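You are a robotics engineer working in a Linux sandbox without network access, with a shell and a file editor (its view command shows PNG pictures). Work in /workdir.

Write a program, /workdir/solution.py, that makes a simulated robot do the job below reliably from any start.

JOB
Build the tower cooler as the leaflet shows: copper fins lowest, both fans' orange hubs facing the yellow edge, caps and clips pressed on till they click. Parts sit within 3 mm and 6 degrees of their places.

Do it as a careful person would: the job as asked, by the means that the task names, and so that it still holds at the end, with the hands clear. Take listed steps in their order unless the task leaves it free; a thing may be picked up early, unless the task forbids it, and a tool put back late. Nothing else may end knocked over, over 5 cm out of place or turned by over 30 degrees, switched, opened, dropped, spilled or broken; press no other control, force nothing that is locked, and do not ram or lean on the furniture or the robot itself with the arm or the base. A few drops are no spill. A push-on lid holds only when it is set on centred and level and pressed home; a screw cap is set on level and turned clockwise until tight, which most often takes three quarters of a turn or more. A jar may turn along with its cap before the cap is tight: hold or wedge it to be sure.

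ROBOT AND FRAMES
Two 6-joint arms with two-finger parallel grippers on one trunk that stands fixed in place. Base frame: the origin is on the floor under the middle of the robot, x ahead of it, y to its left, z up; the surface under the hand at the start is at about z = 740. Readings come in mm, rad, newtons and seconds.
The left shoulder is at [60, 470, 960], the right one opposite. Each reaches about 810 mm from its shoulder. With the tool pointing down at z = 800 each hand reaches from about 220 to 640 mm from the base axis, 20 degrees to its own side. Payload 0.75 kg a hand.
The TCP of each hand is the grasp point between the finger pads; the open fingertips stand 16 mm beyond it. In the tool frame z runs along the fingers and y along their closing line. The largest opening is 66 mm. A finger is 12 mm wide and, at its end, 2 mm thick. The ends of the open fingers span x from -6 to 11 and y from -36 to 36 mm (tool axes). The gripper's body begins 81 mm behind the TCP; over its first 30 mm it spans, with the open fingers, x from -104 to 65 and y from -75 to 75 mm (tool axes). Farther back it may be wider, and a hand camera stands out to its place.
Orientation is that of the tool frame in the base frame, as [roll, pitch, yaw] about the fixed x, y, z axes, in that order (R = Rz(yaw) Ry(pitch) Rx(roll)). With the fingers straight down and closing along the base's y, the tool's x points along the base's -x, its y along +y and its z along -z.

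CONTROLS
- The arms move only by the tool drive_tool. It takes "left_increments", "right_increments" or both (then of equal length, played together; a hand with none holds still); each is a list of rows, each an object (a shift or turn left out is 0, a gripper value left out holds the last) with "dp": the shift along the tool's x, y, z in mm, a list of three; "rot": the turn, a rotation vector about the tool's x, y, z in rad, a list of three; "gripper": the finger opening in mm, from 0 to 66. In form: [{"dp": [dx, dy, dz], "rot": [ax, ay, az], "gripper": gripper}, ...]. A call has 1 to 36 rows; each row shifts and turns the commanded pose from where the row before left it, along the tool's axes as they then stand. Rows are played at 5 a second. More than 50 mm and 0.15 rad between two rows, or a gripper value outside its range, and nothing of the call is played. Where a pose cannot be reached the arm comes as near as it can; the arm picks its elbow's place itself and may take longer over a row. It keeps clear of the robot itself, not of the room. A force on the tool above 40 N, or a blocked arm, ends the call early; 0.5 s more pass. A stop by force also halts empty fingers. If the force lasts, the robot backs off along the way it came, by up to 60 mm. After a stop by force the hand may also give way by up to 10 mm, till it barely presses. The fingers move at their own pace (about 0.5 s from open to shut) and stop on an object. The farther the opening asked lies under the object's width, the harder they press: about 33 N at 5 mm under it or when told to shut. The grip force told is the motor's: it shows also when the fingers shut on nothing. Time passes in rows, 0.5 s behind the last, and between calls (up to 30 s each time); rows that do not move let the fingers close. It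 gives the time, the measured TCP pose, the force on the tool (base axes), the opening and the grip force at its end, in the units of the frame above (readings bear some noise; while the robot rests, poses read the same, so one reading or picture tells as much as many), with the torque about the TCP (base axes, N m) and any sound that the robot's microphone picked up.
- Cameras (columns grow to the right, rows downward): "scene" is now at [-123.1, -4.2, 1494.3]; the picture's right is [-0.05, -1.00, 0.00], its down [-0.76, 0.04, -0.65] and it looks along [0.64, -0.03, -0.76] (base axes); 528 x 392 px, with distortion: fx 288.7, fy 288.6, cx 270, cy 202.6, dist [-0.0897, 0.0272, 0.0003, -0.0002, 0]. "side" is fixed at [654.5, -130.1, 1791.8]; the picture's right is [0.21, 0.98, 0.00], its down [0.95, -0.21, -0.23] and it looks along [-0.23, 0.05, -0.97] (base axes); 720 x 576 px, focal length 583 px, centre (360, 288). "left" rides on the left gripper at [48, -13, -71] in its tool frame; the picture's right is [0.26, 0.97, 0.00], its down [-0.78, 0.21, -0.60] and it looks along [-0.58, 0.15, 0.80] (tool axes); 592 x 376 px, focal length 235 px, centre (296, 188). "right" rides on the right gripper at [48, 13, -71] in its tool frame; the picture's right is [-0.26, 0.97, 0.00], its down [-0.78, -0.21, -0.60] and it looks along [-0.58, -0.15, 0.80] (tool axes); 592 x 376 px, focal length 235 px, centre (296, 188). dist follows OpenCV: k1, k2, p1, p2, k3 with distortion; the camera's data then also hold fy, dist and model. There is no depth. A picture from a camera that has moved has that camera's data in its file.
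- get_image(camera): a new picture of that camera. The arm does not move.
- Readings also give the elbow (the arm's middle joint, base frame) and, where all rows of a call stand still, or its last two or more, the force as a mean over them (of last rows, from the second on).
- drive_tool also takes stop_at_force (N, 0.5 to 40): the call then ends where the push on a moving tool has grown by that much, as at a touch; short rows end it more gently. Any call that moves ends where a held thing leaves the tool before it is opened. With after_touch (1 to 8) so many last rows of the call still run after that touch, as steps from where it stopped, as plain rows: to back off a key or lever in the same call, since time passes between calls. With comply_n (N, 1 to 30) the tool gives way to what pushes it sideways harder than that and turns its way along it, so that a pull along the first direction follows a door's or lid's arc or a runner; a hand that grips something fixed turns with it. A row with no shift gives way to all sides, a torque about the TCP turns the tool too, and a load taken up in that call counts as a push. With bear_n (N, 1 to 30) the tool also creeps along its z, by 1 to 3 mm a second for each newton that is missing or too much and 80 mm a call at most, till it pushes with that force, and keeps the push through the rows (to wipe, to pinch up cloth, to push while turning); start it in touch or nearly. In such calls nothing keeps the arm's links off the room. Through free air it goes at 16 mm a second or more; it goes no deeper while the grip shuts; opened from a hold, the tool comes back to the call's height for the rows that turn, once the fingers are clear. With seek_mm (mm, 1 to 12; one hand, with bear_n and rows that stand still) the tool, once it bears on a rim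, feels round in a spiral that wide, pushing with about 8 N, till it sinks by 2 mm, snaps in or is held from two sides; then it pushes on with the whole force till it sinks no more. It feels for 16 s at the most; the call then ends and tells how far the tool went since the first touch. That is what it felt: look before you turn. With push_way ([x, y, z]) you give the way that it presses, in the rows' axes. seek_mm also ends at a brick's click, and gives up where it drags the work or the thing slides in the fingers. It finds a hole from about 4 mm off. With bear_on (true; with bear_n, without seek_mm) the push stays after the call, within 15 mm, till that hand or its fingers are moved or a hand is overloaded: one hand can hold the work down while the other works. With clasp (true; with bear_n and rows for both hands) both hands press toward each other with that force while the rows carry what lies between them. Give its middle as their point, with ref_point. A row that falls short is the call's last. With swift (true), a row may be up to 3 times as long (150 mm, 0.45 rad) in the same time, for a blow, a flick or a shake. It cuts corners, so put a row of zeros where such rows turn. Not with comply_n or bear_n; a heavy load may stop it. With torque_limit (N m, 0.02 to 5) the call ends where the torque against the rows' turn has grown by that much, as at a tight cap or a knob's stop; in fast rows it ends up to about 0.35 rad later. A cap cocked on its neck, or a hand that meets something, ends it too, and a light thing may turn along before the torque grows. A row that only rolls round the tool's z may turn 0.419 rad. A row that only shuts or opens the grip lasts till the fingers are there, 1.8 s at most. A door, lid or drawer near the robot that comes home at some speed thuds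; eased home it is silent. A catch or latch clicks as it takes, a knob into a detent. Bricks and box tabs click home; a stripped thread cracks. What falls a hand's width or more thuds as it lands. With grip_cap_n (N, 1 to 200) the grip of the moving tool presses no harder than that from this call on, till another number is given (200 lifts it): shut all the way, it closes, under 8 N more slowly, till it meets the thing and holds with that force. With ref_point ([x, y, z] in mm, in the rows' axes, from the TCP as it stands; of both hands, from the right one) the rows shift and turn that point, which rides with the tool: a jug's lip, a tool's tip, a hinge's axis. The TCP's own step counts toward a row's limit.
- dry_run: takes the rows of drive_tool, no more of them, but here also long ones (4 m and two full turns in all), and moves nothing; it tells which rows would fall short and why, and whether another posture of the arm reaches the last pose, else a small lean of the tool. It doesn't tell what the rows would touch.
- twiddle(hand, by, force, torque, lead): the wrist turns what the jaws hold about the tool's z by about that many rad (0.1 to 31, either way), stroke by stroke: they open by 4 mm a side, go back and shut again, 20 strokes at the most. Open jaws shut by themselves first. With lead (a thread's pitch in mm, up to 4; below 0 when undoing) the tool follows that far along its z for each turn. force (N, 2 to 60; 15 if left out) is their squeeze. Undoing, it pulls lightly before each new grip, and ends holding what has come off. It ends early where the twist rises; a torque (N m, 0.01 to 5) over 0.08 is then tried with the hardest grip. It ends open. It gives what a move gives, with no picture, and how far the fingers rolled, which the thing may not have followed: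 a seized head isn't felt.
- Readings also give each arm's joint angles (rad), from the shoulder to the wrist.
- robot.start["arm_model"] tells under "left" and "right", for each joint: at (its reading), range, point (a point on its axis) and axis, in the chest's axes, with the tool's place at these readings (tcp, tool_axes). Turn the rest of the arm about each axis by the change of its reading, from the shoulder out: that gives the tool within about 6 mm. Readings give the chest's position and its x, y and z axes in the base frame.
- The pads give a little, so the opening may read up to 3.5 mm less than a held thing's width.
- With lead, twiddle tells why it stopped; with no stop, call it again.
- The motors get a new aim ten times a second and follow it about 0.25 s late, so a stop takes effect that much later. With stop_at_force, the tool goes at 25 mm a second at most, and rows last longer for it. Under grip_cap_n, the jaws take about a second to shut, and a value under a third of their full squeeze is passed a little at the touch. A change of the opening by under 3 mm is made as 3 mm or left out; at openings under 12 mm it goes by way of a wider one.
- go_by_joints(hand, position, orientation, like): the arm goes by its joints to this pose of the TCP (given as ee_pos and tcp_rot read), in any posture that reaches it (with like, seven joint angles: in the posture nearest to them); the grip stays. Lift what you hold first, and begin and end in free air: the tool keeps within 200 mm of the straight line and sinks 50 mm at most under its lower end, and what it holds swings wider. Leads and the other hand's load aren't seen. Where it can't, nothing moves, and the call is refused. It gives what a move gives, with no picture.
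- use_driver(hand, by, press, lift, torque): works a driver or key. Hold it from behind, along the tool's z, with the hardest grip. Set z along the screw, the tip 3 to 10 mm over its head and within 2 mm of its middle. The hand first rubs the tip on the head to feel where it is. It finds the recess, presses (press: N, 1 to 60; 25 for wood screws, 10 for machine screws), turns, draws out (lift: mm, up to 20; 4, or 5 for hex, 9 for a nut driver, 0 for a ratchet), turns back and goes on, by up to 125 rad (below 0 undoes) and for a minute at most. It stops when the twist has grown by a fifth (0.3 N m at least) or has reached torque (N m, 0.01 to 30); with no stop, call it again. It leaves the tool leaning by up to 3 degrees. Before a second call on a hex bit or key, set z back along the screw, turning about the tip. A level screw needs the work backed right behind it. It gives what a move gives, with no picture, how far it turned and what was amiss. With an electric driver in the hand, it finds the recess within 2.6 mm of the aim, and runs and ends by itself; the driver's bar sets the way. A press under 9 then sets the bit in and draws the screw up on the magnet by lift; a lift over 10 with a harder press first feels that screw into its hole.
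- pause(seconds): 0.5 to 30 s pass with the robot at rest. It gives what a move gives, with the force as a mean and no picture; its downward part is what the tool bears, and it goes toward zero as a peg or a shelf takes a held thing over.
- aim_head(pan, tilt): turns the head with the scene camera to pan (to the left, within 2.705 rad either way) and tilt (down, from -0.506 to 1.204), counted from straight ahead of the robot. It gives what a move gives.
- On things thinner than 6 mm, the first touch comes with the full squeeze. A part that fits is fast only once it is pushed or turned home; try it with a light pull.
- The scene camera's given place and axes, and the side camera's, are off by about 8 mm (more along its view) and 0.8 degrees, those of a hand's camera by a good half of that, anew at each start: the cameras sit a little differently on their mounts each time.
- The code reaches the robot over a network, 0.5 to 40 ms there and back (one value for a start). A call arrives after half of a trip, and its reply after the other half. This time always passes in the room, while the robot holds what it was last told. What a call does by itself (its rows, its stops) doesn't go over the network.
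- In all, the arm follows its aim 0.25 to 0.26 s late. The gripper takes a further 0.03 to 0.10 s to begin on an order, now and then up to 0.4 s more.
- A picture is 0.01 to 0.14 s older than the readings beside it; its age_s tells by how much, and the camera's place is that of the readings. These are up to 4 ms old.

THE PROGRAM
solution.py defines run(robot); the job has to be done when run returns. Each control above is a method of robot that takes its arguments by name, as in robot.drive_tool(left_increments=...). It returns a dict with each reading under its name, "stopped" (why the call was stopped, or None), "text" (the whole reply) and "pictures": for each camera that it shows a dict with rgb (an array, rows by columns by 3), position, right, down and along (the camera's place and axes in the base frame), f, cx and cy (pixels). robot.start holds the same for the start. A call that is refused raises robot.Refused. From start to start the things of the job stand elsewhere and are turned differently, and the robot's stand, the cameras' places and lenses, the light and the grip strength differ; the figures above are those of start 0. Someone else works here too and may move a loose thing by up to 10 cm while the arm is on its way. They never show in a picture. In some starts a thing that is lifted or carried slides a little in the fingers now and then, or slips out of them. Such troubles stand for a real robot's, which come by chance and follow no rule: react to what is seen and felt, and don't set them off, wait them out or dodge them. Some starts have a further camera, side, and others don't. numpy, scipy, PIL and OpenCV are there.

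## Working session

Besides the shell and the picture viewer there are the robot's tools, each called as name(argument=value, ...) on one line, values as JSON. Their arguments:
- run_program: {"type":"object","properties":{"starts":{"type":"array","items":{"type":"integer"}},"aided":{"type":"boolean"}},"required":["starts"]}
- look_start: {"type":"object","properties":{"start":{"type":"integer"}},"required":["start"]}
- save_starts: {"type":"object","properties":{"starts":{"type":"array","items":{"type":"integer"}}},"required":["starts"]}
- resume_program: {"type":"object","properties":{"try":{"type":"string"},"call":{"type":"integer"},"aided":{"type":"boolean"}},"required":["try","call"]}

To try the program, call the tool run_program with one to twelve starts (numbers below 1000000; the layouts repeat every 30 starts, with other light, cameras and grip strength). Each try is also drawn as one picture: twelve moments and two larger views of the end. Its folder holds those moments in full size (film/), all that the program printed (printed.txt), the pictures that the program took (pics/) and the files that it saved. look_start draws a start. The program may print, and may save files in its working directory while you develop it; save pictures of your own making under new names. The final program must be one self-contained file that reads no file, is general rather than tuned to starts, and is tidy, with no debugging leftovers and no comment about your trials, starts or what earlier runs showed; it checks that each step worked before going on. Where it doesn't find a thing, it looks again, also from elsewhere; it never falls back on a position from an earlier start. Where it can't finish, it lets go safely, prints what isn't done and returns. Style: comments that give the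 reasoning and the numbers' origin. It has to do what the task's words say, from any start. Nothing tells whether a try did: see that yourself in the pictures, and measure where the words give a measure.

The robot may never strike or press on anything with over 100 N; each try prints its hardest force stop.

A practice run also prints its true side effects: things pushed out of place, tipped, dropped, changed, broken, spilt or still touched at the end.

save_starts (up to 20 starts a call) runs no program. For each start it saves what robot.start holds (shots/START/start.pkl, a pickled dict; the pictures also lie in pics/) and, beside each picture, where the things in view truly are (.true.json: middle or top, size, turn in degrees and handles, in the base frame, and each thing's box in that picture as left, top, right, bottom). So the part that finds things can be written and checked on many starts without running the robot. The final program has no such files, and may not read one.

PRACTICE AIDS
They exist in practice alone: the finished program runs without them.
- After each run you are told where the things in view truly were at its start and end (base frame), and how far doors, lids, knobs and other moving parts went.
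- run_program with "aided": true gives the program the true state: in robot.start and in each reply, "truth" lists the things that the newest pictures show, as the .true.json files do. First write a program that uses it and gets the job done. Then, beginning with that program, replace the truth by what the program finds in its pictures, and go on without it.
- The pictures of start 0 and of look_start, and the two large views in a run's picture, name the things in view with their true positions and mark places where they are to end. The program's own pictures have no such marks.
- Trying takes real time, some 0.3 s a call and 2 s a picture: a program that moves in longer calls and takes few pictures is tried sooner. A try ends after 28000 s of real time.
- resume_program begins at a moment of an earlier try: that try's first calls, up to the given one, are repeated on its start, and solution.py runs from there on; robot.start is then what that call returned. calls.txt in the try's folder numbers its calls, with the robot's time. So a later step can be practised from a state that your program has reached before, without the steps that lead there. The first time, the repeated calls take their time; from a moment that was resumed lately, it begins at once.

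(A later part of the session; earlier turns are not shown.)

View /workdir/v/a.png

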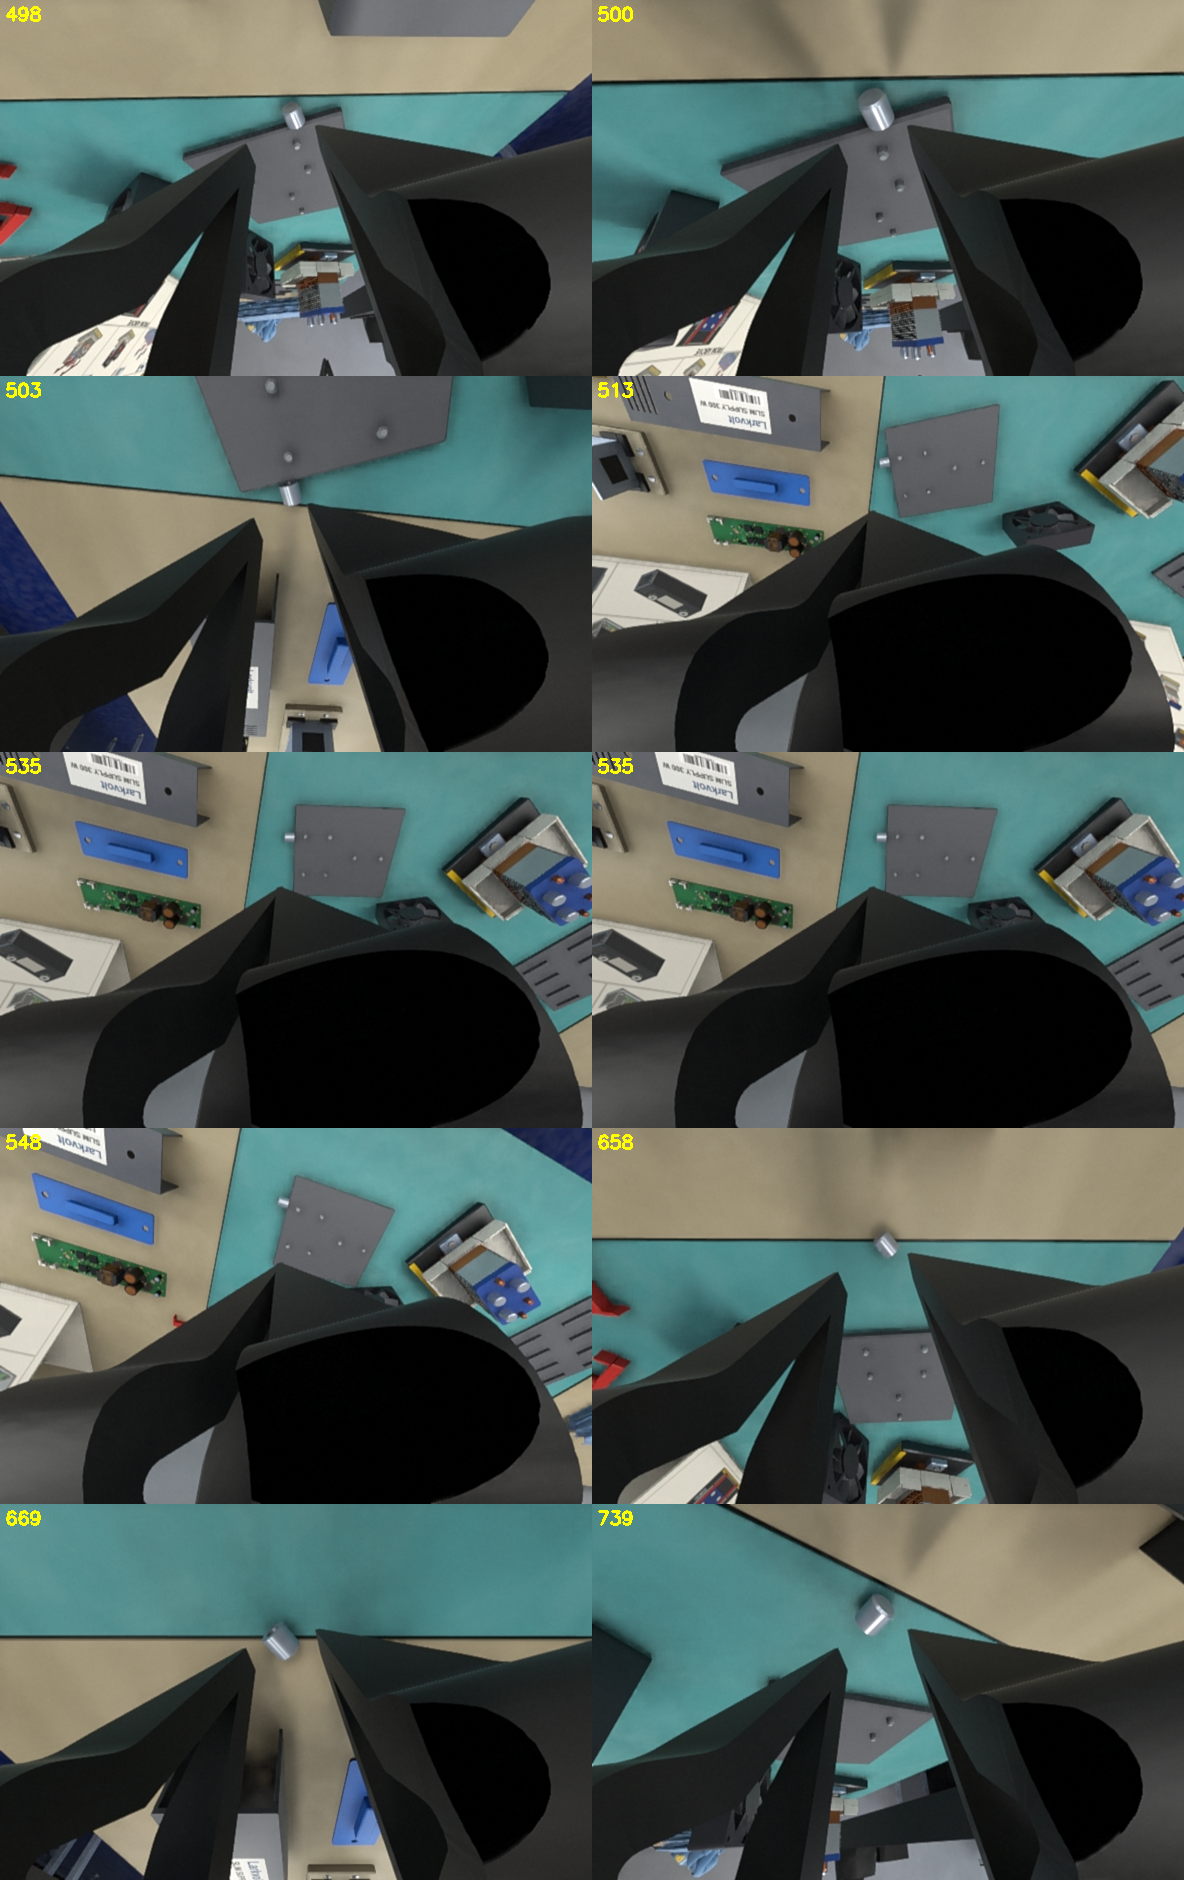

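```bash
cd /workdir && sed -n '55,330p' src/h_bench.py
```

```text
    return chosen


class Bench:
    """The parts that are still loose, the tower, and where the mat is bare."""

    def __init__(self, robot):
        self.arms = [Arm(robot, "left"), Arm(robot, "right")]
        self.loose = []
        self.lost = []                  # parts that are not where they were
        self.core = None
        self.sited = False              # whether the core stands where it is to be built on
        self.built = []                 # (kind, pose on the core) of what has been put on
        self.tower = SHAPES["core"]
        self.mat = np.zeros(GRID, bool)
        self.leeway = np.ones(GRID)     # the distance to the props that stand on the mat; negative under them
        self.dead_ends = []             # the places at which something seemed to lie that could not be taken

    def other(self, arm):
        return self.arms[arm is self.arms[0]]

    def shape_of(self, part):
        return self.tower if part is self.core else SHAPES[part.kind]

    def standing(self, but=None):
        return [part for part in self.loose + [self.core] if part not in (None, but)]

    def add_to_tower(self, kind, seat):
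        """The more play a part has on the tower, the less its edges say about where the rods are."""
        self.built.append((kind, seat))
        self.tower = Shape().add(self.tower).add(SHAPES[kind], seat, {"cap": 1.0, "cover": 0.5, "cradle": 0.5}.get(kind, 0.1))

    def take_away(self, part):
        """What lay with bare mat all round it leaves bare mat."""
        self.loose.remove(part)
        under = footprint(part.kind, part.pose, 12 if part.kind == "fan" else 8)
        around = footprint(part.kind, part.pose, 20) & ~under
        for other in self.standing():
            around &= ~footprint(other.kind, other.pose, 8)
        if around.any() and self.mat[around].mean() > 0.85:
            self.mat |= under & (self.leeway > 0)

    def lose(self, part):
        """Note that a part has to be looked for; returns the trouble to be raised."""
        if part in self.loose:
            self.take_away(part)
        self.lost.append(part)
        return Trouble("the %s is not where it was" % part.kind)

    def note_mat(self, picture):
        pixels = picture.project(BENCH + TABLE * UP)
        bare = cv2.erode(colours(picture)["mat"].astype(np.uint8), np.ones((2, 2), np.uint8))
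        self.mat |= (picture.shows(pixels) & (picture.at(bare, pixels) > 0)).reshape(GRID)

    def note_props(self):
        """Whatever covers a wide patch of the mat and is no part is a prop: the packs' tray, a plate with pegs, the leaflet."""
        covered = hull(*np.nonzero(grown(grown(self.mat, -8), 8))) & ~self.mat
        for part in self.standing():
            if part.kind in ("core", "cradle", "cover", "fan"):
                covered &= ~footprint(part.kind, part.pose, 4)
        props = covered & grown(grown(covered, -16), 24)
        self.leeway = gaussian_filter(np.where(props, CELL / 2 - depth_in(props), np.minimum(depth_in(~props), 99) - CELL / 2), 0.7)

    def leeway_of(self, points):
        """How far these points keep from the props.  The flat ones are 8 mm high, and a grip may be 2 mm too high."""
        low = points[points[:, 2] < TABLE + 6]
        return map_coordinates(self.leeway, (low - BENCH[0]).T[1::-1] / CELL, order=1, mode="nearest").min(initial=99)

    @property
    def brink(self):
        """The x beyond which nothing bounces off the bench if it is dropped: 130 mm behind the mat's front edge."""
        return BENCH[0, 0] + CELL * np.argmax(self.mat.mean(0) > 0.3) + 130

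    def look(self, arm):
        picture = arm.look()
        self.note_mat(picture)
        return picture

    def view(self, arm, target, distance, yaw=None):
        """A picture of a place, or None if the arm cannot get one."""
        pose = arm.viewpoint(np.asarray(target, float), distance, yaw)
        if pose is not None and arm.load is None:
            self.other(arm).park()
            arm.travel(pose, grip=0)
            return arm.look()

    def nearest_arm(self, place):
        return min(self.arms, key=lambda arm: (arm.load is not None, norm(place - arm.shoulder)))

    def closer_views(self, part, k):
        """Two views from either side of a part; the larger k, the more from the side."""
        place = middle(part)
        arm = self.nearest_arm(place)
        if part.kind == "fan" and k and not part.awkward:       # its faces show best at the wide picture's ends
            outward = np.arctan2(*(place - arm.shoulder)[1::-1])
            return [(arm, place + side * (60 + 30 * k) * part.pose[:3, 1], 250, outward + wrap(heading(part.pose) - outward, np.pi)) for side in (-1, 1)]
        return [(arm, place + side * 50 * part.pose[:3, level_axis(part.pose)], 260, side * (0.4 + 0.5 * k)) for side in (-1, 1)]

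    def wide_views(self, views):
        return [(arm, (x, y, TABLE), 370, yaw) for arm in self.arms[::-1] for x, y, yaw in views[arm.side]]

    # ---- finding everything
    def survey(self):
        """Look over the whole bench, and again closely at whatever stays doubtful."""
        pictures, sightings = [], []

        def take(views):
            for picture in filter(None, (self.view(*view) for view in views)):
                pictures.append(copy.copy(picture))     # without the large maps that are made next
                sightings.extend(Sighting(picture, kind, fit) for kind, fit in parts_in(picture))
            return believed(reconciled(self.arms, sightings))

        for views in VIEWS:
            parts = take(self.wide_views(views))
            for k in range(3):
                closer = [view for part in parts if part.doubtful for view in self.closer_views(part, k)]
                parts = take(closer) if closer else parts
            if len(parts) == sum(COUNTS.values()) and not any(part.doubtful for part in parts):
                break
        while pictures:
            picture = pictures.pop()
            picture.camera = picture.arm.pose_at(picture.q) @ picture.arm.mount
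            self.note_mat(picture)
        for part in parts:
            print("   survey", part.kind, part.pose[:3, 3], round(lean(part.pose) / DEG), round(part.evidence, 2), round(part.hub, 2))
            part.settle()
            if part.kind == "cap" and any(p.kind == "cover" and footprint(p.kind, p.pose)[cells(middle(part))] for p in parts):
                part.pose = level(part.pose, TABLE + PLATE)
        # What has not been seen is searched for one by one, beginning in the middle of the bench.
        self.lost = [Stay(kind, shift(450, -100, TABLE)) for kind in COUNTS for _ in range(COUNTS[kind] - sum(p.kind == kind for p in parts))]
        self.core = next(part for part in parts + self.lost if part.kind == "core")
        self.loose = [part for part in parts if part is not self.core]
        self.note_props()

    # ---- finding one part again
    def screens_for(self, part):
        """(shape, pose) of what may hide some of a part."""
        return [(self.shape_of(p), p.pose) for p in self.standing(part) if norm(p.pose[:3, 3] - part.pose[:3, 3]) < 160]

    def unaccounted(self, part, pose):
        """Whether what was seen at this pose can be this part: it is not one that is known, or some detail of one."""
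        place, (apart, clear) = centre_of(part.kind, pose), (8, 3) if part.kind == "cap" else (14, 0)
        if sum(norm(place - other) < 12 for other in self.dead_ends) > 1:
            return False
        return corners_of(part.kind, pose)[:, 2].min() > TABLE - 20 and all(
            norm(middle(p) - place) > apart if p.kind == part.kind else self.shape_of(p).depth(carry(inv(p.pose), place[None]))[0] < -clear
            for p in self.standing(part))

    def borne(self, stay):
        """Whether the bench, a prop or a part is under what was seen.  If not, it may be a drawing in the leaflet."""
        corners = corners_of(stay.kind, stay.pose)
        return corners[:, 2].min() < TABLE + 20 or any(
            self.shape_of(p).depth(carry(inv(p.pose), corners)).max() > -15 for p in self.standing())

    def strays(self, picture, part):
        """Sightings of this part's kind, however it lies, that no known part accounts for."""
        kind, others = part.kind, self.standing(part)
        tower = [(self.tower, self.core.pose)] * (part is not self.core)

        def unknown(fit):
            return self.unaccounted(part, fit.pose)

        if kind == "cap":       # a sighting does not tell its height, so the known caps are blanked out
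            for pose in [p.pose for p in others if p.kind == kind] + [self.core.pose @ seat for k, seat in self.built if k == kind]:
                picture.blind |= picture.outline(SHAPES[kind], pose, 2)
            fits = sorted(caps_in(picture, tower), key=lambda fit: norm((fit.pose - part.pose)[:2, 3]))
            return [Sighting(picture, kind, fit) for fit in fits]
        fits = list(filter(unknown, sighted(picture, kind, lies_of(kind)[0])))
        if not any(fit.share > 0.85 for fit in fits):
            # It may lie on the tower; or against or under something, and have no outline on that side.
            on_tower, blanked = BENCH[norm((BENCH - self.core.pose[:3, 3])[:, :2], axis=1) < 75], copy.copy(picture)
            blanked.blind = np.bitwise_or.reduce([picture.blind] + [picture.outline(self.shape_of(p), p.pose, 2) for p in others])
            for view, rise, places in ((picture, 0, BENCH), (picture, 40, on_tower), (picture, 100, on_tower), (blanked, 0, BENCH)):
                for lie in lies_of(kind):
                    fits += filter(unknown, sighted(view, kind, lie._replace(rest=shift(z=rise) @ lie.rest), True, places))
        return [Sighting(picture, kind, fit, tower) for fit in distinct(fits, lambda pose: centre_of(kind, pose))]

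    def sight_again(self, picture, part, stay):
        """The sightings of a lost part near where it was last seen: from some sides a clip or a
        cradle looks much the same whichever way up it is."""
        if part.kind == "cap":
            misses = [(norm(picture.project(s.pose[:3, 3]) - picture.project(stay.pose[:3, 3])), s) for s in self.strays(picture, part)]
            return [s for miss, s in sorted(misses, key=lambda item: item[0])[:1] if miss < 25]

        def fit_from(pose, spread):
            starts = [turned(pose, a * DEG, centre) for a in (-6, 0, 6)]
            fit = picture.find(SHAPES[part.kind], starts, 20, spread, screens, 5)
            return picture.fit(SHAPES[part.kind], fit.pose, spread, screens=screens)

        def fit_turned(x, y):
            fit = fit_from(stay.pose @ shift(*centre) @ turn(x * DEG, y * DEG) @ shift(*-centre), (15, 15, 15, 0.15, 0.15, 0.15))
            square = grounded(part.kind, fit.pose)
            if square is not None:      # that is how most things come to rest, so it is believed if it fits about as well
                other = fit_from(square, prior_in(inv(square)[:3, :3], (15, 15, 2, 0.008, 0.008, 0.15)))
                fit = other if other.share > fit.share - 0.04 else fit
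            return fit if convincing(picture, part.kind, fit) and fit.seen > 50 else None

        screens, centre, fits = self.screens_for(stay) if part is not self.core else (), centre_of(part.kind, np.eye(4)), []
        for roll in {"clip": (0, 90, 180, 270), "cradle": (0, 180)}.get(part.kind, (0,)):
            fits += filter(None, [fit_turned(0, roll)])
            if part.kind not in ("core", "clip") and not any(fit.share > 0.85 and fit.seen > 150 for fit in fits):
                # What leans on something may have been taken for upright, or the other way round.
                leaning = filter(None, (fit_turned(x, roll + y) for x, y in ((30, 0), (-30, 0), (0, 30), (0, -30))))
                fits += sorted(leaning, key=lambda fit: fit.merit)[-1:]
        return [Sighting(picture, part.kind, fit, screens) for fit in fits]

    def examine(self, part, views):
        """Whether further views bear out these (lists of sightings) of a lost part; if so it gets its new pose."""
        stay = consensus(views)
        for k in range(3):
            for picture in filter(None, (self.view(*view) for view in self.closer_views(stay, k))):
                views.append(self.sight_again(picture, part, stay))
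                stay = consensus(views)
            print("   examine", part.kind, middle(stay), round(lean(stay.pose) / DEG), [[(round(s.share, 2), s in stay.sightings) for s in v] for v in views], round(stay.hub, 2))
            if len(stay.sightings) <= k + 1:
                return False
            if not stay.doubtful:
                break
        if stay.doubtful or stay.sunken or not self.borne(stay) or not self.unaccounted(part, stay.pose):
            return False
        stay.settle()
        if part.kind == "cap" and norm(middle(stay) - middle(part)) < 12:       # these views do not tell how it lies
            stay.pose = shift(*middle(stay) - middle(part)) @ part.pose
        part.pose, part.flat, part.rest = stay.pose, stay.flat, stay.rest
        return True

    def look_for(self, part, views, tried):
        """Whether one of these views shows a lost part.  No place is tried more than twice."""
        for picture in filter(None, (self.view(*view) for view in views)):
            self.note_mat(picture)
            if part is self.core and self.built:        # its colours are covered up by now
                if self.measure(picture, part, 110, range(-40, 41, 10), least=0.6):
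                    return True
                continue
            for sighting in self.strays(picture, part):
                if sum(norm(centre_of(part.kind, sighting.pose) - place) < 25 for place in tried) < 2:
                    tried.append(centre_of(part.kind, sighting.pose))
                    if self.examine(part, [[sighting] + self.sight_again(picture, part, Stay(part.kind, sighting.pose))]):
                        return True
        return False

    def look_round(self, part, place):
        """Whether slanting views from all round a place, taken together, show a lost part.
        One picture alone seldom tells how something leans."""
        views = [(self.nearest_arm(place), place + side * carry(turn(z=yaw), (0, 130, 0)), 320, yaw) for yaw in (0.8, 0, -0.8) for side in (-1, 1)]
        pictures = list(filter(None, (self.view(*view) for view in views)))
        poses = carved(pictures, part.kind, place, [(self.shape_of(p), p.pose) for p in self.standing()]) if pictures else ()
        options = [[self.sight_again(picture, part, Stay(part.kind, pose)) for picture in pictures] for pose in poses]
        options = [(consensus(views), views) for views in options if any(views)]
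        options.sort(key=lambda option: -sum(s.merit for s in option[0].sightings))
        print("   round", [(middle(stay).round(), round(lean(stay.pose) / DEG), len(stay.sightings), round(stay.evidence, 2)) for stay, _ in options])
        return any(self.examine(part, views) for stay, views in options[:3] if len(stay.sightings) > 1 and self.unaccounted(part, stay.pose))

    def find_again(self, part, everywhere=True):
        """Look for a lost part, first around its last place; whether it was found."""
        last, tried = part.pose[:3, 3] * (1, 1, 0) + TABLE * UP, []
        found = (self.look_for(part, [(self.nearest_arm(last), last, 340, yaw) for yaw in (None, 1.0, -1.0)], tried)
                 or everywhere and (part.kind not in ("core", "cap") and self.look_round(part, last)
                                    or self.look_for(part, [view for views in VIEWS for view in self.wide_views(views)], tried)))
        self.loose += [part] * (found and part is not self.core)
        return found

    # ---- finding one part exactly
    def measure(self, picture, part, reach, turns=(0,), screens=(), least=0.5):
        """Update a part's pose from a picture, if at least this share of its edges is found."""
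        screens = list(screens) + self.screens_for(part)
        if part.kind == "cap":
            fit = cap_near(picture, part.pose, reach)
        else:
            start, spread = part.resting(), (10, 10, 1.5, 0.004, 0.004, 0.1) if part.flat else (10, 10, 2.5, 0.025, 0.025, 0.1)
            fit = picture.find(self.shape_of(part), [turned(start, a * DEG) for a in turns], reach, prior_in(inv(start)[:3, :3], spread), screens)
        print("   measure", part.kind, round(fit.share, 2), round(fit.seen), offset(part.pose, fit.pose) * (1, 1, 1, 57, 57, 57),
              "" if part.kind == "cap" else painted(picture, PAINT[part.kind], fit.pose)[:, 0])
        if fit.share > least:
            part.pose = fit.pose
        return fit.share > least
```

```bash
cd /workdir && sed -n '165,235p' src/f_sight.py; grep -n "cap" src/c_parts.py src/g_world.py src/m_job.py src/l_fitting.py | cut -c1-220; sed -n '380,440p' runs/059_start208/debug.txt | cut -c1-200
```

```text
def carved(pictures, kind, place, others):
    """A few poses within 180 mm of a place, at any slant, at which a part fills the space that has its colour in all
    the pictures, and has none of that space around its rim.  Space is cut into cubes of 6 mm for this."""
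    low, size = np.r_[place[:2] - 180, TABLE - 12], np.array([61, 61, 34])
    votes = colour_votes(pictures, kind, low + 6.0 * np.indices(size).reshape(3, -1).T, others).reshape(size)
    centre, half = centre_of(kind, np.eye(4)), np.ptp(corners_of(kind, np.eye(4)), axis=0) / 2
    thin, five = half.argmin(), np.linspace(-1, 1, 5)
    inside = PAINT[kind][0][2] - centre if kind == "clip" else half * lattice(*((-0.5, 0.5) if k == thin else 0.88 * five for k in range(3)))
    rim = lattice(*(0 if k == thin else five for k in range(3)))
    rim = (half + 9) * rim[np.abs(rim).max(1) == 1]
    weights = np.r_[np.full(len(inside), 1 / len(inside)), np.full(len(rim), -0.5 / len(rim))]
    flat, around = [turn(y=np.pi / 2), turn(x=np.pi / 2), np.eye(4)][thin], np.arange(0, 360, 15)
    turns = [turn(z=a * DEG) @ turn(x=b * DEG) @ turn(z=c * DEG) @ flat for a, b, c in lattice(around, around[:7], around) if b or not a]
    padded = np.pad(votes, 16, constant_values=-0.5)
    strides = np.array(padded.strides) // padded.itemsize
    steps = np.rint([carry(T, np.vstack([inside, rim])) / 6 for T in turns]).astype(int) @ strides
    density, found, kept = gaussian_filter(np.maximum(votes, 0), 2), [], []
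    for _ in range(3):
        peak = np.unravel_index(density.argmax(), size)
        density[tuple(slice(max(k - 5, 0), k + 6) for k in peak)] = 0
        for cell in np.clip(peak + lattice(*[range(-2, 3)] * 3).astype(int), 0, size - 1):
            scores = padded.ravel()[steps + (cell + 16) @ strides] @ weights
            found += [(scores[k], shift(*low + 6 * cell) @ turns[k]) for k in np.argsort(-scores)[:6]]
    for _, pose in sorted(found, key=lambda item: -item[0]):
        if len(kept) < 5 and all(cKDTree(carry(other, rim)).query(carry(pose, rim))[0].max() > 16 for other in kept):
            kept.append(pose)
    return [pose @ shift(*-centre) for pose in kept]


def caps_in(picture, grounds=()):
    """Fits for the pale blobs of a cap's size, on the bench or on one of the grounds (shape, pose).
    Each pins down only the line of sight."""
    _, labels, stats, middles = cv2.connectedComponentsWithStats(colours(picture)["pale"].astype(np.uint8))
    found = []
    for i in np.flatnonzero(stats[1:, cv2.CC_STAT_AREA] > 10) + 1:
        x, y, w, h, _ = stats[i]
        blob = binary_fill_holes(np.pad(labels[y:y + h, x:x + w] == i, 1))      # upside down, a cap shows its dark hole
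        area, place = blob.sum(), picture.on_plane(middles[i], TABLE + 12)
        for shape, pose in grounds:
            ray = np.linspace(picture.eye, place, 200)
            hits = ray[shape.depth(carry(inv(pose), ray - 10 * UP)) > 0]
            place = hits[0] if len(hits) else place
        sight = place - picture.eye
        scale = sight @ picture.camera[:3, 2] / picture.focal                 # mm per pixel
        size = area * scale ** 2 * (unit(sight) @ picture.camera[:3, 2])      # a cap shows 113 to 180 square mm
        radius = cv2.distanceTransform(blob.astype(np.uint8), cv2.DIST_L2, 5).max() * scale
        if (65 < size < 300 and radius > 3.8 and area > 0.5 * w * h and picture.shows(np.array([[x, y], [x + w, y + h]])).all()
                and (place[:2] > BENCH[0, :2]).all() and (place[:2] < BENCH[-1, :2]).all()):
            info = np.zeros((6, 6))
            info[:3, :3] = (np.eye(3) - np.outer(unit(sight), unit(sight))) / (1.0 + scale) ** 2
            found.append(Fit(shift(*place - 10 * UP), info, 0.8, 1.0))
    return found


def tilt_of(pose):
    """Degrees: 0 for what is upright, 90 for what lies on its side, 180 for what is upside down."""
    return 90 * round(lean(pose) / (90 * DEG))


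def cap_at(place, tilt, yaw=0.0):
    """The pose of a cap with its middle at this place."""
    return shift(*place) @ turn(z=yaw) @ turn(y=tilt * DEG) @ shift(z=-6)


def on_mat(kind, tilt):
    """How a part rests on the mat, upright or with this tilt."""
    if kind == "cap":
        return cap_at((0, 0, TABLE + 6), tilt)
    return shift(z=TABLE + 7.7) @ turn(y=96 * DEG) if kind == "clip" and tilt else shift(z=TABLE)


src/c_parts.py:5:PIPES = [(-17.0, -12.0), (17.0, -12.0), (-17.0, 12.0), (17.0, 12.0)]   # these take the caps
src/c_parts.py:16:SOCKET_SEAT = ROD_TOP - 8       # a rod goes 8 mm deep into a cap or a clip
src/c_parts.py:75:def cap_shape():
src/c_parts.py:83:          "cover": plate_shape(4.0), "fan": fan_shape(), "clip": clip_shape(), "cap": cap_shape()}
src/g_world.py:5:COUNTS = {"core": 1, "cradle": 1, "cover": 1, "copper": 2, "aluminium": 4, "fan": 2, "clip": 2, "cap": 4}
src/g_world.py:26:        """All but the core look the same after half a turn, and a cap after any."""
src/g_world.py:27:        if self.kind == "cap":
src/g_world.py:50:        self.rest = shift(z=TABLE + 3) if kind == "cap" else RESTS[kind][0]     # a pose with its height and tilt
src/g_world.py:51:        self.flat = kind not in ("cap", "clip")     # whether those are sure, as it lies on the mat or on its pegs
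src/g_world.py:83:        return self.kind != "cap" and (lean(self.pose) > 120 * DEG if self.kind == "clip" else lean(self.pose) > 40 * DEG)
src/g_world.py:90:        if self.kind == "cap" and above < 12.5:       # on the mat, or on something 8 mm thick
src/g_world.py:92:        elif self.kind != "cap" and not self.flat:
src/g_world.py:103:        tilt = 0.003 if self.flat or self.kind == "cap" else 0.07 if self.kind == "clip" else 0.3
src/g_world.py:165:                and (s.kind == "cap" or abs(wrap(heading(stay.pose, 1) - heading(pose, 1), period)) < 0.35)]
src/g_world.py:175:    sure = [s for s in sightings if s.kind not in ("fan", "cap", "clip")]
src/g_world.py:178:    stays = grouped(sightings, lambda kind: 11 if kind == "cap" else 15)
src/m_job.py:8:         + [("cap", shift(x, y, SOCKET_SEAT)) for x, y in PIPES]
src/m_job.py:16:        turns = {"fan": (0,), "cap": range(0, 360, 15)}.get(kind, (0, 180))     # those that make no difference
src/m_job.py:20:            {"cap": self.snap_on, "clip": self.snap_on, "fan": self.slot}.get(kind, self.thread)(arm, seat)
src/m_job.py:28:        on = (kind in ("cap", "clip") and arm.clicked) or self.is_on(arm, part, seat, felt)
src/m_job.py:30:        if on and kind in ("cap", "clip") and not self.snaps_home(arm, kind, seat):
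src/l_fitting.py:143:        """Put a cap or a clip on its rod, and push as hard as the pads' friction allows."""
src/l_fitting.py:152:            # A cap that is pushed while it sits on the rod's point cocks; a clip is kept square by its legs.
src/l_fitting.py:191:        """Press on a cap or a clip until it has clicked or proves fast; whether it does."""
src/l_fitting.py:249:        if part.kind != "cap" and (near() if self.examine(part, [[sighting]]) else felt):
 852    load cap 0.76 34 [-0.23  0.13  0.01  0.15 -0.06 -0.02]
 854    load cap 0.76 34 [-0.19  0.03  0.09 -0.02 -0.08 -0.  ]
 854    LOAD cap 0.87 34 [-1.94 -0.21  0.68  0.    0.52  0.04]
 856    put miss [ 0.04 -0.18  0.79]
 860    heights [0.78, 0.78, 0.43] 0
 860    measure cap 0.78 64 [-0.07  1.82  0.02 -0.24  0.46 -0.01] 
 862    heights [0.72, 0.7, 0.56] 0
 862    measure cap 0.72 64 [ 0.04  0.19  0.07  1.17 -0.36  0.01] 
 864    heights [0.81, 0.81, 0.5] 0
 864    measure cap 0.81 64 [-0.05 -0.14  0.1   0.4   0.06  0.01] 
 868 Once more, as the fingers met something beside the cap.
 871    heights [0.62, 0.63, 0.51] 0
 871    measure cap 0.62 89 [ 0.09  0.6  -0.8   6.17 -0.45  0.04] 
 873    heights [0.65, 0.65, 0.47] 0
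 873    measure cap 0.65 88 [ 0.13  0.29 -0.07  1.44 -0.48  0.01] 
 877    pick cap right pitch 0 skew 0 miss [-1.48  0.44 -1.2 ] width 10.6 12 32.7
 879    load cap 0.68 45 [-0.36 -0.22  0.34 -0.18 -0.12  0.03]
 882    load cap 0.84 45 [ 0.01 -0.04 -0.02 -0.17  0.04  0.  ]
 884    put miss [-0.68 -0.14 -1.14]
 888    heights [0.71, 0.71, 0.45] 0
 888    measure cap 0.71 88 [ 0.04  0.56  0.25  0.23 -0.24 -0.01] 
 890    heights [0.67, 0.66, 0.57] 0
 890    measure cap 0.67 71 [-0.09 -0.42  1.34 -1.16  0.25  0.01] 
 892    heights [0.74, 0.74, 0.33] 0
 892    measure cap 0.74 72 [ 0.03 -0.23  0.16 -0.26  0.66  0.03] 
 896    pick cap right pitch 40 skew 0 miss [-0.62  0.16 -0.05] width 10.6 12 33.0
 898    load cap 0.89 30 [-0.02 -0.17 -0.02  0.    0.34  0.01]
 900    load cap 0.85 30 [ 0.19  0.   -0.44 -0.16 -0.55  0.08]
 902    put miss [ 0.67 -0.03  0.59]
 906    heights [0.4, 0.4, 0.28] 0
 906    measure cap 0.4 76 [-0.87  0.09  0.07 -0.06  0.01  0.02] 
 906 Once more, as the cap is not where it was.
 913    examine cap [ 371.46 -299.65  747.84] 0 [[(0.8, True), (0.8, False)], [(0.8, True)], [(0.8, True)]] 0.0
 913    push along cap [-30.64  25.71   0.     0.     0.    -0.  ]
 919 Once more, as the cap had to be pushed free.
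 926    examine cap [ 403.43 -306.23  747.77] 0 [[(0.8, True), (0.8, False)], [(0.8, True)], [(0.8, True)]] 0.0
 926    push along cap [ 30.64 -25.71   0.     0.     0.    -0.  ]
 932 Once more, as the cap had to be pushed free.
 939    examine cap [ 379.45 -298.01  747.35] 0 [[(0.8, True), (0.8, False)], [(0.8, True)], [(0.8, True)]] 0.0
 939    push along cap [-40.   0.   0.   0.   0.   0.]
 945 Once more, as the cap had to be pushed free.
 952    examine cap [ 341.46 -293.65  747.31] 0 [[(0.8, True), (0.8, False)], [(0.8, True)], [(0.8, True)]] 0.0
 952    push along cap [40. -0.  0.  0.  0.  0.]
 958 Once more, as the cap had to be pushed free.
 965    examine cap [ 376.23 -299.21  747.65] 0 [[(0.8, True), (0.8, False)], [(0.8, True)], [(0.8, True)]] 0.0
 965    push along cap [-20.   -34.64   0.     0.     0.     0.  ]
 971 Once more, as the cap had to be pushed free.
 971 FAIL the cap could not be put on
 979 built 11 cpu 264
```

```bash
cd /workdir && sed -n '235,291p' src/f_sight.py; sed -n '70,84p' src/c_parts.py; cat src/m_job.py
```

```text
def grounded(kind, pose):
    """The pose with the lowest face square on the mat, if it is within 15 degrees and 8 mm of that; else None."""
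    up = pose[2, :3]
    square = pose @ turn(*np.cross(np.sign(up) * (np.abs(up) > np.cos(15 * DEG)), up))
    square = shift(*(centre_of(kind, pose) - centre_of(kind, square))[:2], TABLE - corners_of(kind, square)[:, 2].min()) @ square
    near = np.abs(up).max() > np.cos(15 * DEG) and abs(centre_of(kind, square) - centre_of(kind, pose))[2] < 8
    return square if near and kind != "clip" else None


def cap_merit(picture, fit):
    """From above, a cap on its side is nearly a square.  But its highlights run along its
    axis, and its open end is dark."""
    pose, eye = fit.pose, carry(inv(fit.pose), picture.eye) - (0, 0, 6)
    facing = unit(eye)[2]
    grey = picture.image.sum(2)
    side = carry(pose, 6 * unit(eye * (1, 1, 0)) + lattice((-2, 0, 2), (-2, 0, 2), (3, 5, 7, 9)))
    axis = unit(picture.project(side[0] + pose[:3, 2]) - picture.project(side[0]))
    slopes = np.stack([picture.at(slope, picture.project(side)).sum(1) for slope in picture.slopes], 1)
    stripes = 1 - 2 * ((slopes @ axis) ** 2).sum() / ((slopes ** 2).sum() + 1) if abs(facing) < 0.7 else 0.0
    end = 12.3 * (facing > 0)
    centre = picture.at(grey, picture.project(carry(pose, lattice((-1, 1), (-1, 1), end)))).mean()
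    rim = picture.at(grey, picture.project(carry(pose, np.c_[circle(0, 0, 4.4), np.full(20, end)]))).mean()
    hole = np.clip((0.85 - centre / (rim + 1)) / 0.15, -1, 1) if abs(facing) > 0.4 else 0.0
    return fit.share + 0.12 * min(stripes, 0.3) - 0.1 * np.sign(facing) * hole


def cap_near(picture, expected, reach):
    """The fit of a cap near the expected one, however it lies."""
    shape, place, fits = SHAPES["cap"], carry(expected, (0, 0, 6)), []
    yaw = heading(expected, 1) - np.pi / 2
    for tilt, turns in ((0, 1), (180, 1), (90, 12)):
        spread = (8, 8, 8, 0.3 if tilt == 90 else 0.01, 0.01, 0.01)
        for pose in picture.search(shape, [cap_at(place, tilt, yaw + k * np.pi / 6) for k in range(turns)], reach, keep=1 + turns):
            fits.append(picture.fit(shape, pose, spread, (2.5, 1.5, 1.2)))
    fit = max(fits, key=lambda fit: cap_merit(picture, fit) + 0.06 * (fit.pose[:3, 2] @ expected[:3, 2] > 0.8))
    # So small a thing tells its distance badly, but it rests as expected, on the mat, or on a plate 8 mm thick.
    pixel, tilt, yaw = picture.project(carry(fit.pose, (0, 0, 6))), tilt_of(fit.pose), heading(fit.pose, 1) - np.pi / 2
    spread = (0.3, 5, 5, 0.1, 0.01, 0.01) if tilt == 90 else (5, 5, 0.3, 0.01, 0.01, 0.01)
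    fits = [picture.fit(shape, cap_at(picture.on_plane(pixel, z), tilt, yaw), spread, (1.5, 1.2)) for z in (place[2], TABLE + 6, TABLE + 14)]
    print("   heights", [round(fit.share, 2) for fit in fits], round(place[2] - TABLE - 6))
    return max(fits, key=lambda fit: fit.share + 0.04 * (fit is fits[0]))


def hub_vote(picture, pose, screens):
    """Positive if this fan's orange hub is on its -y face, negative if on the other; 0 if the
    picture cannot tell."""
    eye = carry(inv(pose), picture.eye) - (0, 0, 40)
    side = np.sign(eye[1])
    facing = (abs(eye[1]) - 12.5) / norm(eye)
    points = carry(pose, lattice((-5, 0, 5), 12 * side, (35, 40, 45)))
    pixels = picture.project(points)
    hidden = any(shape.hides(carry(inv(T), picture.eye), carry(inv(T), points)).any() for shape, T in screens)
    if facing < 0.15 or hidden or not picture.shows(pixels).all():
        return 0.0
    orange = picture.at(colours(picture)["copper"], pixels).mean()
    return -side * facing * (2 * orange - 0.5)
        s.prism(rectangle(-5, 5, 48.2, 51.5), 5.2, 14.7, frame=flip, weights=(0, 1, 0))
        s.prism(rectangle(-5, 5, 50.8, 51.5), 1.4, 5.2, rectangle(-5, 5, 48.2, 51.5), flip, (0.6, 0.6, 0))
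    return s


def cap_shape():
    """The sides mirror whatever is around, so the flat top counts most."""
    s = Shape(1.2).prism(circle(0, 0, 6, 24), 0, 11, weights=(0.6, 0.6, 0))
    s.mark(circle(0, 0, 3.2, 12), 0, turn(x=np.pi))
    return s.prism(circle(0, 0, 6, 24), 11, 12.3, circle(0, 0, 5.05, 24), weights=(0.6, 0, 1))


SHAPES = {"core": core_shape(), "cradle": cradle_shape(), "copper": plate_shape(2.3), "aluminium": plate_shape(2.3),
          "cover": plate_shape(4.0), "fan": fan_shape(), "clip": clip_shape(), "cap": cap_shape()}



# ======================================================================================
# The job.  These are the leaflet's steps, each with its seat on the core.
# ======================================================================================
STEPS = ([("cradle", shift(z=BLOCK_TOP))]
         + [(kind, shift(z=BLOCK_TOP + CRADLE_DECK + LAYER * k)) for k, kind in enumerate(["copper"] * 2 + ["aluminium"] * 4 + ["cover"])]
         + [("cap", shift(x, y, SOCKET_SEAT)) for x, y in PIPES]
         + [("fan", shift(0, y, BLOCK_TOP + POCKET_FLOOR)) for y in (-POCKET_Y, POCKET_Y)]
         + [("clip", shift(x, y, SOCKET_SEAT)) for x, y in POSTS])


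class Builder(Fitter):
    def fit_part(self, kind, seat):
        """Fetch a part, put it on, and check it.  Only then does it count as part of the tower."""
        turns = {"fan": (0,), "cap": range(0, 360, 15)}.get(kind, (0, 180))     # those that make no difference
        arm, goal = self.fetch(kind, [(0, self.core.pose @ seat @ turn(z=a * DEG)) for a in turns], ROD_TOP - seat[2, 3] + 22)
        part, seat, felt = arm.load, inv(self.core.pose) @ goal, True
        try:
            {"cap": self.snap_on, "clip": self.snap_on, "fan": self.slot}.get(kind, self.thread)(arm, seat)
        except Trouble:
            if arm.holds_on() or norm((arm.pose @ arm.grasp - self.core.pose @ seat)[:2, 3]) > 40:
                raise
            felt = False        # it slipped out over the tower, and may have fallen into place
        part.pose = self.core.pose @ seat
        self.lost.append(part)
        self.let_go(arm, 8)
        on = (kind in ("cap", "clip") and arm.clicked) or self.is_on(arm, part, seat, felt)
        self.lost.remove(part)
        if on and kind in ("cap", "clip") and not self.snaps_home(arm, kind, seat):
            self.loose.append(part)     # it is taken off and looked at afresh
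            self.set_aside(part, NOWHERE)
            self.lose(part)
            raise Trouble("the %s does not click" % kind)
        if on:
            self.add_to_tower(kind, seat)

    def withdraw(self):
        """After trouble: note what has slipped away, and draw empty hands back."""
        for arm in self.arms:
            part, arm.load = arm.load, None
            if part is not None:
                arm.set_grip(0)
                if arm.holds_on():
                    arm.load = part
                    continue
                part.pose = arm.pose @ arm.grasp
                self.lost.append(part)
            elif arm.grip == 0 and arm.opening > 1:
                arm.set_grip(min(WIDEST, arm.opening + 10))
            if norm((arm.pose - self.other(arm).pose)[:3, 3]) < 150:
                arm.move(arm.drawn_in(arm.pose @ shift(z=-60)), pace=15)
            elif arm.lowest(arm.pose) < CRUISE - 10:
                arm.move(arm.raised(arm.pose), pace=15)

    def unload(self):
        """Set down what is still in hand, as nearly upright as the grip allows, and if possible not
        where a lost part may have got to."""
        unsure = sum((footprint(part.kind, part.pose, 100) for part in self.lost), NOWHERE)
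        for arm in self.arms:
            for reserved in (unsure, NOWHERE):
                for tilt in (0, 10, 90, 100, 180):
                    if arm.load is not None:
                        spots = self.handy_spots(arm.load, on_mat(arm.load.kind, tilt), reserved, arm)
                        _, goal = self.best_goal(arm, arm.grasp, arm.hold.width, spots, 25)
                        if goal is not None:
                            self.put(arm, goal)
            if arm.load is not None:
                raise Failure("there is no room to set the %s down" % arm.load.kind)

    def recover(self, kind):
        """Get back to a state in which the hands are empty, and the parts' places are known and fit for a grip.
        Trouble with a part that can wait is left for later: it may be easier once others are gone."""
        self.withdraw()
        self.unload()
        for _ in range(15):
            for part in sorted(self.lost, key=lambda part: part is not self.core):
                if self.find_again(part, everywhere=part.kind in ("core", kind)):
                    self.lost.remove(part)
                    self.sited &= part is not self.core
                elif part is self.core:
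                    raise Failure("the core cannot be found")
            if not any(self.set_right(part) for part in self.loose if part.awkward):
                return
        raise Failure("a part has fallen and cannot be set right")

    def build(self):
        self.survey()
        for number, (kind, seat) in enumerate(STEPS):
            self.do_step(number, kind, seat)

    def do_step(self, number, kind, seat):
        for attempt in range(30):
            try:
                if attempt or self.lost:
                    self.recover(kind)
                if not self.sited:
                    self.site_core()
                if len(self.built) == number:
                    self.fit_part(kind, seat)
                if len(self.built) > number:
                    return
            except Trouble as trouble:
                print("Once more, as %s." % trouble)
        raise Failure("the %s could not be put on" % kind)

    def stand_back(self):
        """Set down whatever is in hand, and fold the arms clear of the work."""
        for _ in range(4):
            with contextlib.suppress(Trouble):
                self.withdraw()
                self.unload()
                for arm in self.arms:
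                    arm.park()
                return
        raise Failure("the hands cannot be drawn clear")
```

```bash
cd /workdir && cat src/d_picture.py
```

```text
# ======================================================================================
# Pictures: a shape's pose is found by laying its edges on the picture's edges.
# ======================================================================================
class Fit:
    """A pose, how well the picture pins it down (information matrix, in its own axes), the
    share of its visible edges that were found, and how much edge was visible."""

    def __init__(self, pose, info, share, seen):
        self.pose, self.info, self.share, self.seen = pose, info, share, seen
        self.merit = share * seen ** 0.3    # of two poses that fit alike, the one that explains more is right


class Picture:
    """A hand camera's picture.  Poses go in and out in the frame in which `camera` is given."""

    def __init__(self, data, camera):
        self.rgb = np.asarray(data["rgb"])
        self.focal = float(data["f"])
        self.centre = np.array([data["cx"], data["cy"]], float) - 0.5
        self.size = np.array(self.rgb.shape[1::-1])
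        self.camera = camera
        self.blind = np.zeros(self.rgb.shape[:2], np.uint8)
        self.arm = self.q = None    # who took it, and at which joint readings

    def image(self):
        return cv2.GaussianBlur(self.rgb.astype(np.float32), (0, 0), 0.6)

    def slopes(self):
        return [cv2.Sobel(self.image, -1, *d) / 8 for d in ((1, 0), (0, 1))]

    def faint(self):
        """The least slope that counts as an edge.  Most of a picture is plain, so the median measures the grain."""
        return max(4.0, 3.5 * float(np.median(norm(self.slopes[0][::3, ::3], axis=2))))

    @property
    def eye(self):
        return self.camera[:3, 3]

    def project(self, points):
        X = (np.asarray(points, float) - self.eye) @ self.camera[:3, :3]
        return X[..., :2] / np.maximum(X[..., 2:], 1.0) * self.focal + self.centre

    def on_plane(self, pixels, z):
        """Where the rays through these pixels meet the level z."""
        p = (np.asarray(pixels, float) - self.centre) / self.focal
        rays = np.concatenate([p, np.ones_like(p[..., :1])], -1) @ self.camera[:3, :3].T
        return self.eye + rays * (z - self.eye[2]) / np.minimum(rays[..., 2:], -1e-3)

    def at(self, layer, pixels):
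        p = np.clip(np.rint(pixels), 0, self.size - 1).astype(int)
        return layer[p[..., 1], p[..., 0]]

    def shows(self, pixels):
        return ((pixels > 2) & (pixels < self.size - 3)).all(-1) & (self.at(self.blind, pixels) == 0)

    def outline(self, shape, pose, grow=0):
        """A mask of where a shape appears."""
        mask = np.zeros_like(self.blind)
        for _, _, corners in shape.solids:
            X = carry(pose, corners)
            X = X[(X - self.eye) @ self.camera[:3, 2] > 2]
            if len(X) > 2:
                hull = cv2.convexHull(np.rint(np.clip(self.project(X), -2e4, 2e4)).astype(np.int32))
                cv2.fillConvexPoly(mask, hull, 1)
        return cv2.dilate(mask, np.ones((2 * grow + 1,) * 2, np.uint8))

    def edges_of(self, shape, pose, screens=(), whole=False):
        """The shape's edge points that face the camera and aren't behind a screen (shape, pose);
        unless whole, only those in the clear part of the picture."""
        e = shape.seen_from(carry(inv(pose), self.eye))
        if not whole:
            e = e[self.shows(self.project(carry(pose, e[:, :3])))]
        for other, other_pose in screens:
            back = inv(other_pose)
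            e = e[~other.hides(carry(back, self.eye), carry(back @ pose, e[:, :3]), 0.6)]
        return e

    def linearise(self, e, pose):
        """Pixels, normals, and the pixels' motion along the normals per motion of the pose."""
        T = inv(self.camera) @ pose
        X = carry(T, e[:, :3])
        X[:, 2] = np.maximum(X[:, 2], 1.0)
        pixels = self.project(carry(pose, e[:, :3]))
        along = unit(self.project(carry(pose, e[:, :3] + 0.1 * e[:, 3:6])) - pixels)
        normals = np.c_[along[:, 1], -along[:, 0]]
        g = self.focal / X[:, 2:] * np.c_[normals, -(normals * X[:, :2]).sum(1) / X[:, 2]] @ T[:3, :3]
        return pixels, normals, np.c_[g, np.cross(e[:, :3], g)]

    def edges_near(self, pixels, normals, reach):
        """Offsets and merits of the three strongest colour steps along each normal."""
        s = np.arange(-reach - 1, reach + 1.01, 0.5)
        line = pixels[:, None] + normals[:, None] * s[:, None]
        beside = np.c_[-normals[:, 1], normals[:, 0]][:, None]
        profile = sum(cv2.remap(self.image, (line + a * beside).astype(np.float32), None, cv2.INTER_LINEAR,
                                borderMode=cv2.BORDER_REPLICATE) for a in (-1.2, 0, 1.2)) / 3
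        slope = norm(profile[:, 2:] - profile[:, :-2], axis=2)
        a, b, c = slope[:, :-2], slope[:, 1:-1], slope[:, 2:]
        peaks = np.where((b > a) & (b >= c), b, 0)
        places = s[2:-2] + np.clip(0.25 * (a - c) / np.minimum(a - 2 * b + c, -1e-6), -0.25, 0.25)
        best = np.argsort(-peaks, 1)[:, :3]
        peaks = np.take_along_axis(peaks, best, 1)
        merit = peaks ** 3 / (peaks ** 3 + self.faint ** 3) * np.sqrt(peaks / (peaks[:, :1] + 1e-6))
        return np.take_along_axis(places, best, 1), merit

    def fit(self, shape, pose, spread, reaches=(4, 2.5, 1.5), screens=(), expected=None):
        """Refine a pose.  `spread` is how far it may lie from `expected` (six deviations or an
        information matrix).  Each edge point is drawn to the steps near it, ever more choosily."""
        prior = np.diag(np.asarray(spread, float) ** -2) if np.ndim(spread) == 1 else spread
        expected = pose if expected is None else expected
        for reach in reaches:
            e = self.edges_of(shape, pose, screens)
            if len(e) < 8:
                return Fit(pose, np.zeros((6, 6)), 0.0, 0.0)
            pixels, normals, J = self.linearise(e, pose)
            places, merit = self.edges_near(pixels, normals, reach)
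            x, x0 = np.zeros(6), offset(expected, pose)
            for width in np.geomspace(0.6 * reach, 0.3 * reach, 6):
                pull = merit * np.exp(-0.5 * ((places - (J @ x)[:, None]) / width) ** 2)
                total = pull.sum(1)
                # Neighbouring points err alike, so each counts as if it were off by twice the width.
                weight = e[:, 13] * total / (total + 0.2) / (2 * width) ** 2
                info = J.T @ (J * weight[:, None])
                x = np.linalg.solve(info + prior, J.T @ (weight * (pull * places).sum(1) / (total + 1e-9)) - prior @ x0)
            pose = pose @ step(x)
        found = (merit * np.exp(-0.5 * ((places - (J @ x)[:, None]) / 0.8) ** 2)).max(1)
        return Fit(pose, info, float(found @ e[:, 13] / e[:, 13].sum()), float(e[:, 13].sum()))

    def maps(self):
        """For eight directions: how clearly an edge with that normal passes near each pixel."""
        (gx, gy), maps = self.slopes, []
        xx, xy, yy = (gx * gx).sum(2), (gx * gy).sum(2), (gy * gy).sum(2)
        for a in np.arange(8) * np.pi / 8:
            energy = np.cos(a) ** 2 * xx + np.sin(2 * a) * xy + np.sin(a) ** 2 * yy
            clear = energy / (energy + (1.3 * self.faint) ** 2) * (energy / (xx + yy + 1e-3)) ** 3
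            clear = cv2.dilate(clear.astype(np.float32), np.ones((2, 2), np.uint8), anchor=(0, 0))
            maps.append(cv2.GaussianBlur(clear, (0, 0), 0.9))
        return np.array(maps)

    def search(self, shape, poses, reach, screens=(), keep=3):
        """Slide each of the poses level, up to `reach` either way; the best few, best first."""
        found = []
        for pose in poses:
            e = self.edges_of(shape, pose, screens, whole=True)
            if len(e) < 8:
                continue
            e = e[::len(e) // 140 + 1]
            _, normals, _ = self.linearise(e, pose)
            way = np.rint(np.arctan2(normals[:, 1], normals[:, 0]) * 8 / np.pi).astype(int) % 8
            pitch = 1.6 * norm(pose[:3, 3] - self.eye) / self.focal
            ticks = np.arange(-int(reach / pitch), int(reach / pitch) + 1) * pitch
            slides = np.stack(np.meshgrid(ticks, ticks, [0.0]), -1).reshape(-1, 3)
            pixels = self.project(carry(pose, e[:, :3]) + slides[:, None])
            p = np.clip(np.rint(pixels - 0.5), 0, self.size - 1).astype(int)
            # A point out of sight neither proves nor disproves the pose.
            scores = np.where(self.shows(pixels), self.maps[way, p[..., 1], p[..., 0]], 0.25) @ e[:, 13] / e[:, 13].sum()
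            for _ in range(2):
                i = scores.argmax()
                found.append((scores[i], shift(*slides[i]) @ pose))
                scores[norm(slides - slides[i], axis=1) < 2.5 * pitch] = -1
        found.sort(key=lambda item: -item[0])
        return [pose for _, pose in found[:keep]]

    def find(self, shape, poses, reach, spread, screens=(), keep=3):
        """Search, refine the best few, and take the one that shows most edge."""
        fits = [self.fit(shape, pose, spread, screens=screens) for pose in self.search(shape, poses, reach, screens, keep)]
        return max(fits, key=lambda fit: fit.merit, default=Fit(poses[0], np.zeros((6, 6)), 0.0, 0.0))


def camera_mount(shots, nominal):
    """The camera's true pose in the tool frame, from where the dark fingers appear in these (picture's
    data, opening).  The mount is off by about 4.5 mm and 0.45 degrees, which is much for a grasp."""
    views, pose = [(Picture(data, nominal), finger_shape(opening)) for data, opening in shots], np.eye(4)

    def outline(picture, fingers):
        eye, e, rim = carry(inv(pose), picture.eye), picture.edges_of(fingers, pose), Shape()
        sides = [((eye - e[:, :3]) * e[:, k:k + 3]).sum(1) > 0 for k in (6, 9)]
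        rim.edges = e[sides[0] != sides[1]]
        return rim

    for reach, pitch in ((16, 1.6), (3, 0.6)):
        ticks = np.arange(-reach, reach + 0.01, pitch)
        slides, contrast = lattice(ticks, ticks, ticks), 0
        for picture, fingers in views:
            e, bright = outline(picture, fingers).edges, cv2.GaussianBlur(np.log(picture.image.sum(2) + 30), (0, 0), 1.5)
            _, normals, J = picture.linearise(e, pose)
            outward = 2 * pitch * normals * np.sign((J[:, :3] * (e[:, 6:9] + e[:, 9:12])).sum(1))[:, None]
            pixels = picture.project(carry(pose, e[:, :3]) + slides[:, None])
            contrast += np.clip(picture.at(bright, pixels + outward) - picture.at(bright, pixels - outward), -0.5, 0.7).mean(1)
        pose = shift(*slides[contrast.argmax()]) @ pose
    known, expected = prior_in(np.eye(3), (5, 5, 5, 0.006, 0.006, 0.006)), np.eye(4)
    for picture, fingers in views:      # each picture adds to what the others have told
        fit = picture.fit(outline(picture, fingers), pose, known, expected=expected)
        known, expected, pose = known + fit.info, fit.pose, fit.pose
        print("   mount", round(fit.share, 2), offset(np.eye(4), pose) * (1, 1, 1, 57, 57, 57))
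    return inv(pose) @ nominal
```

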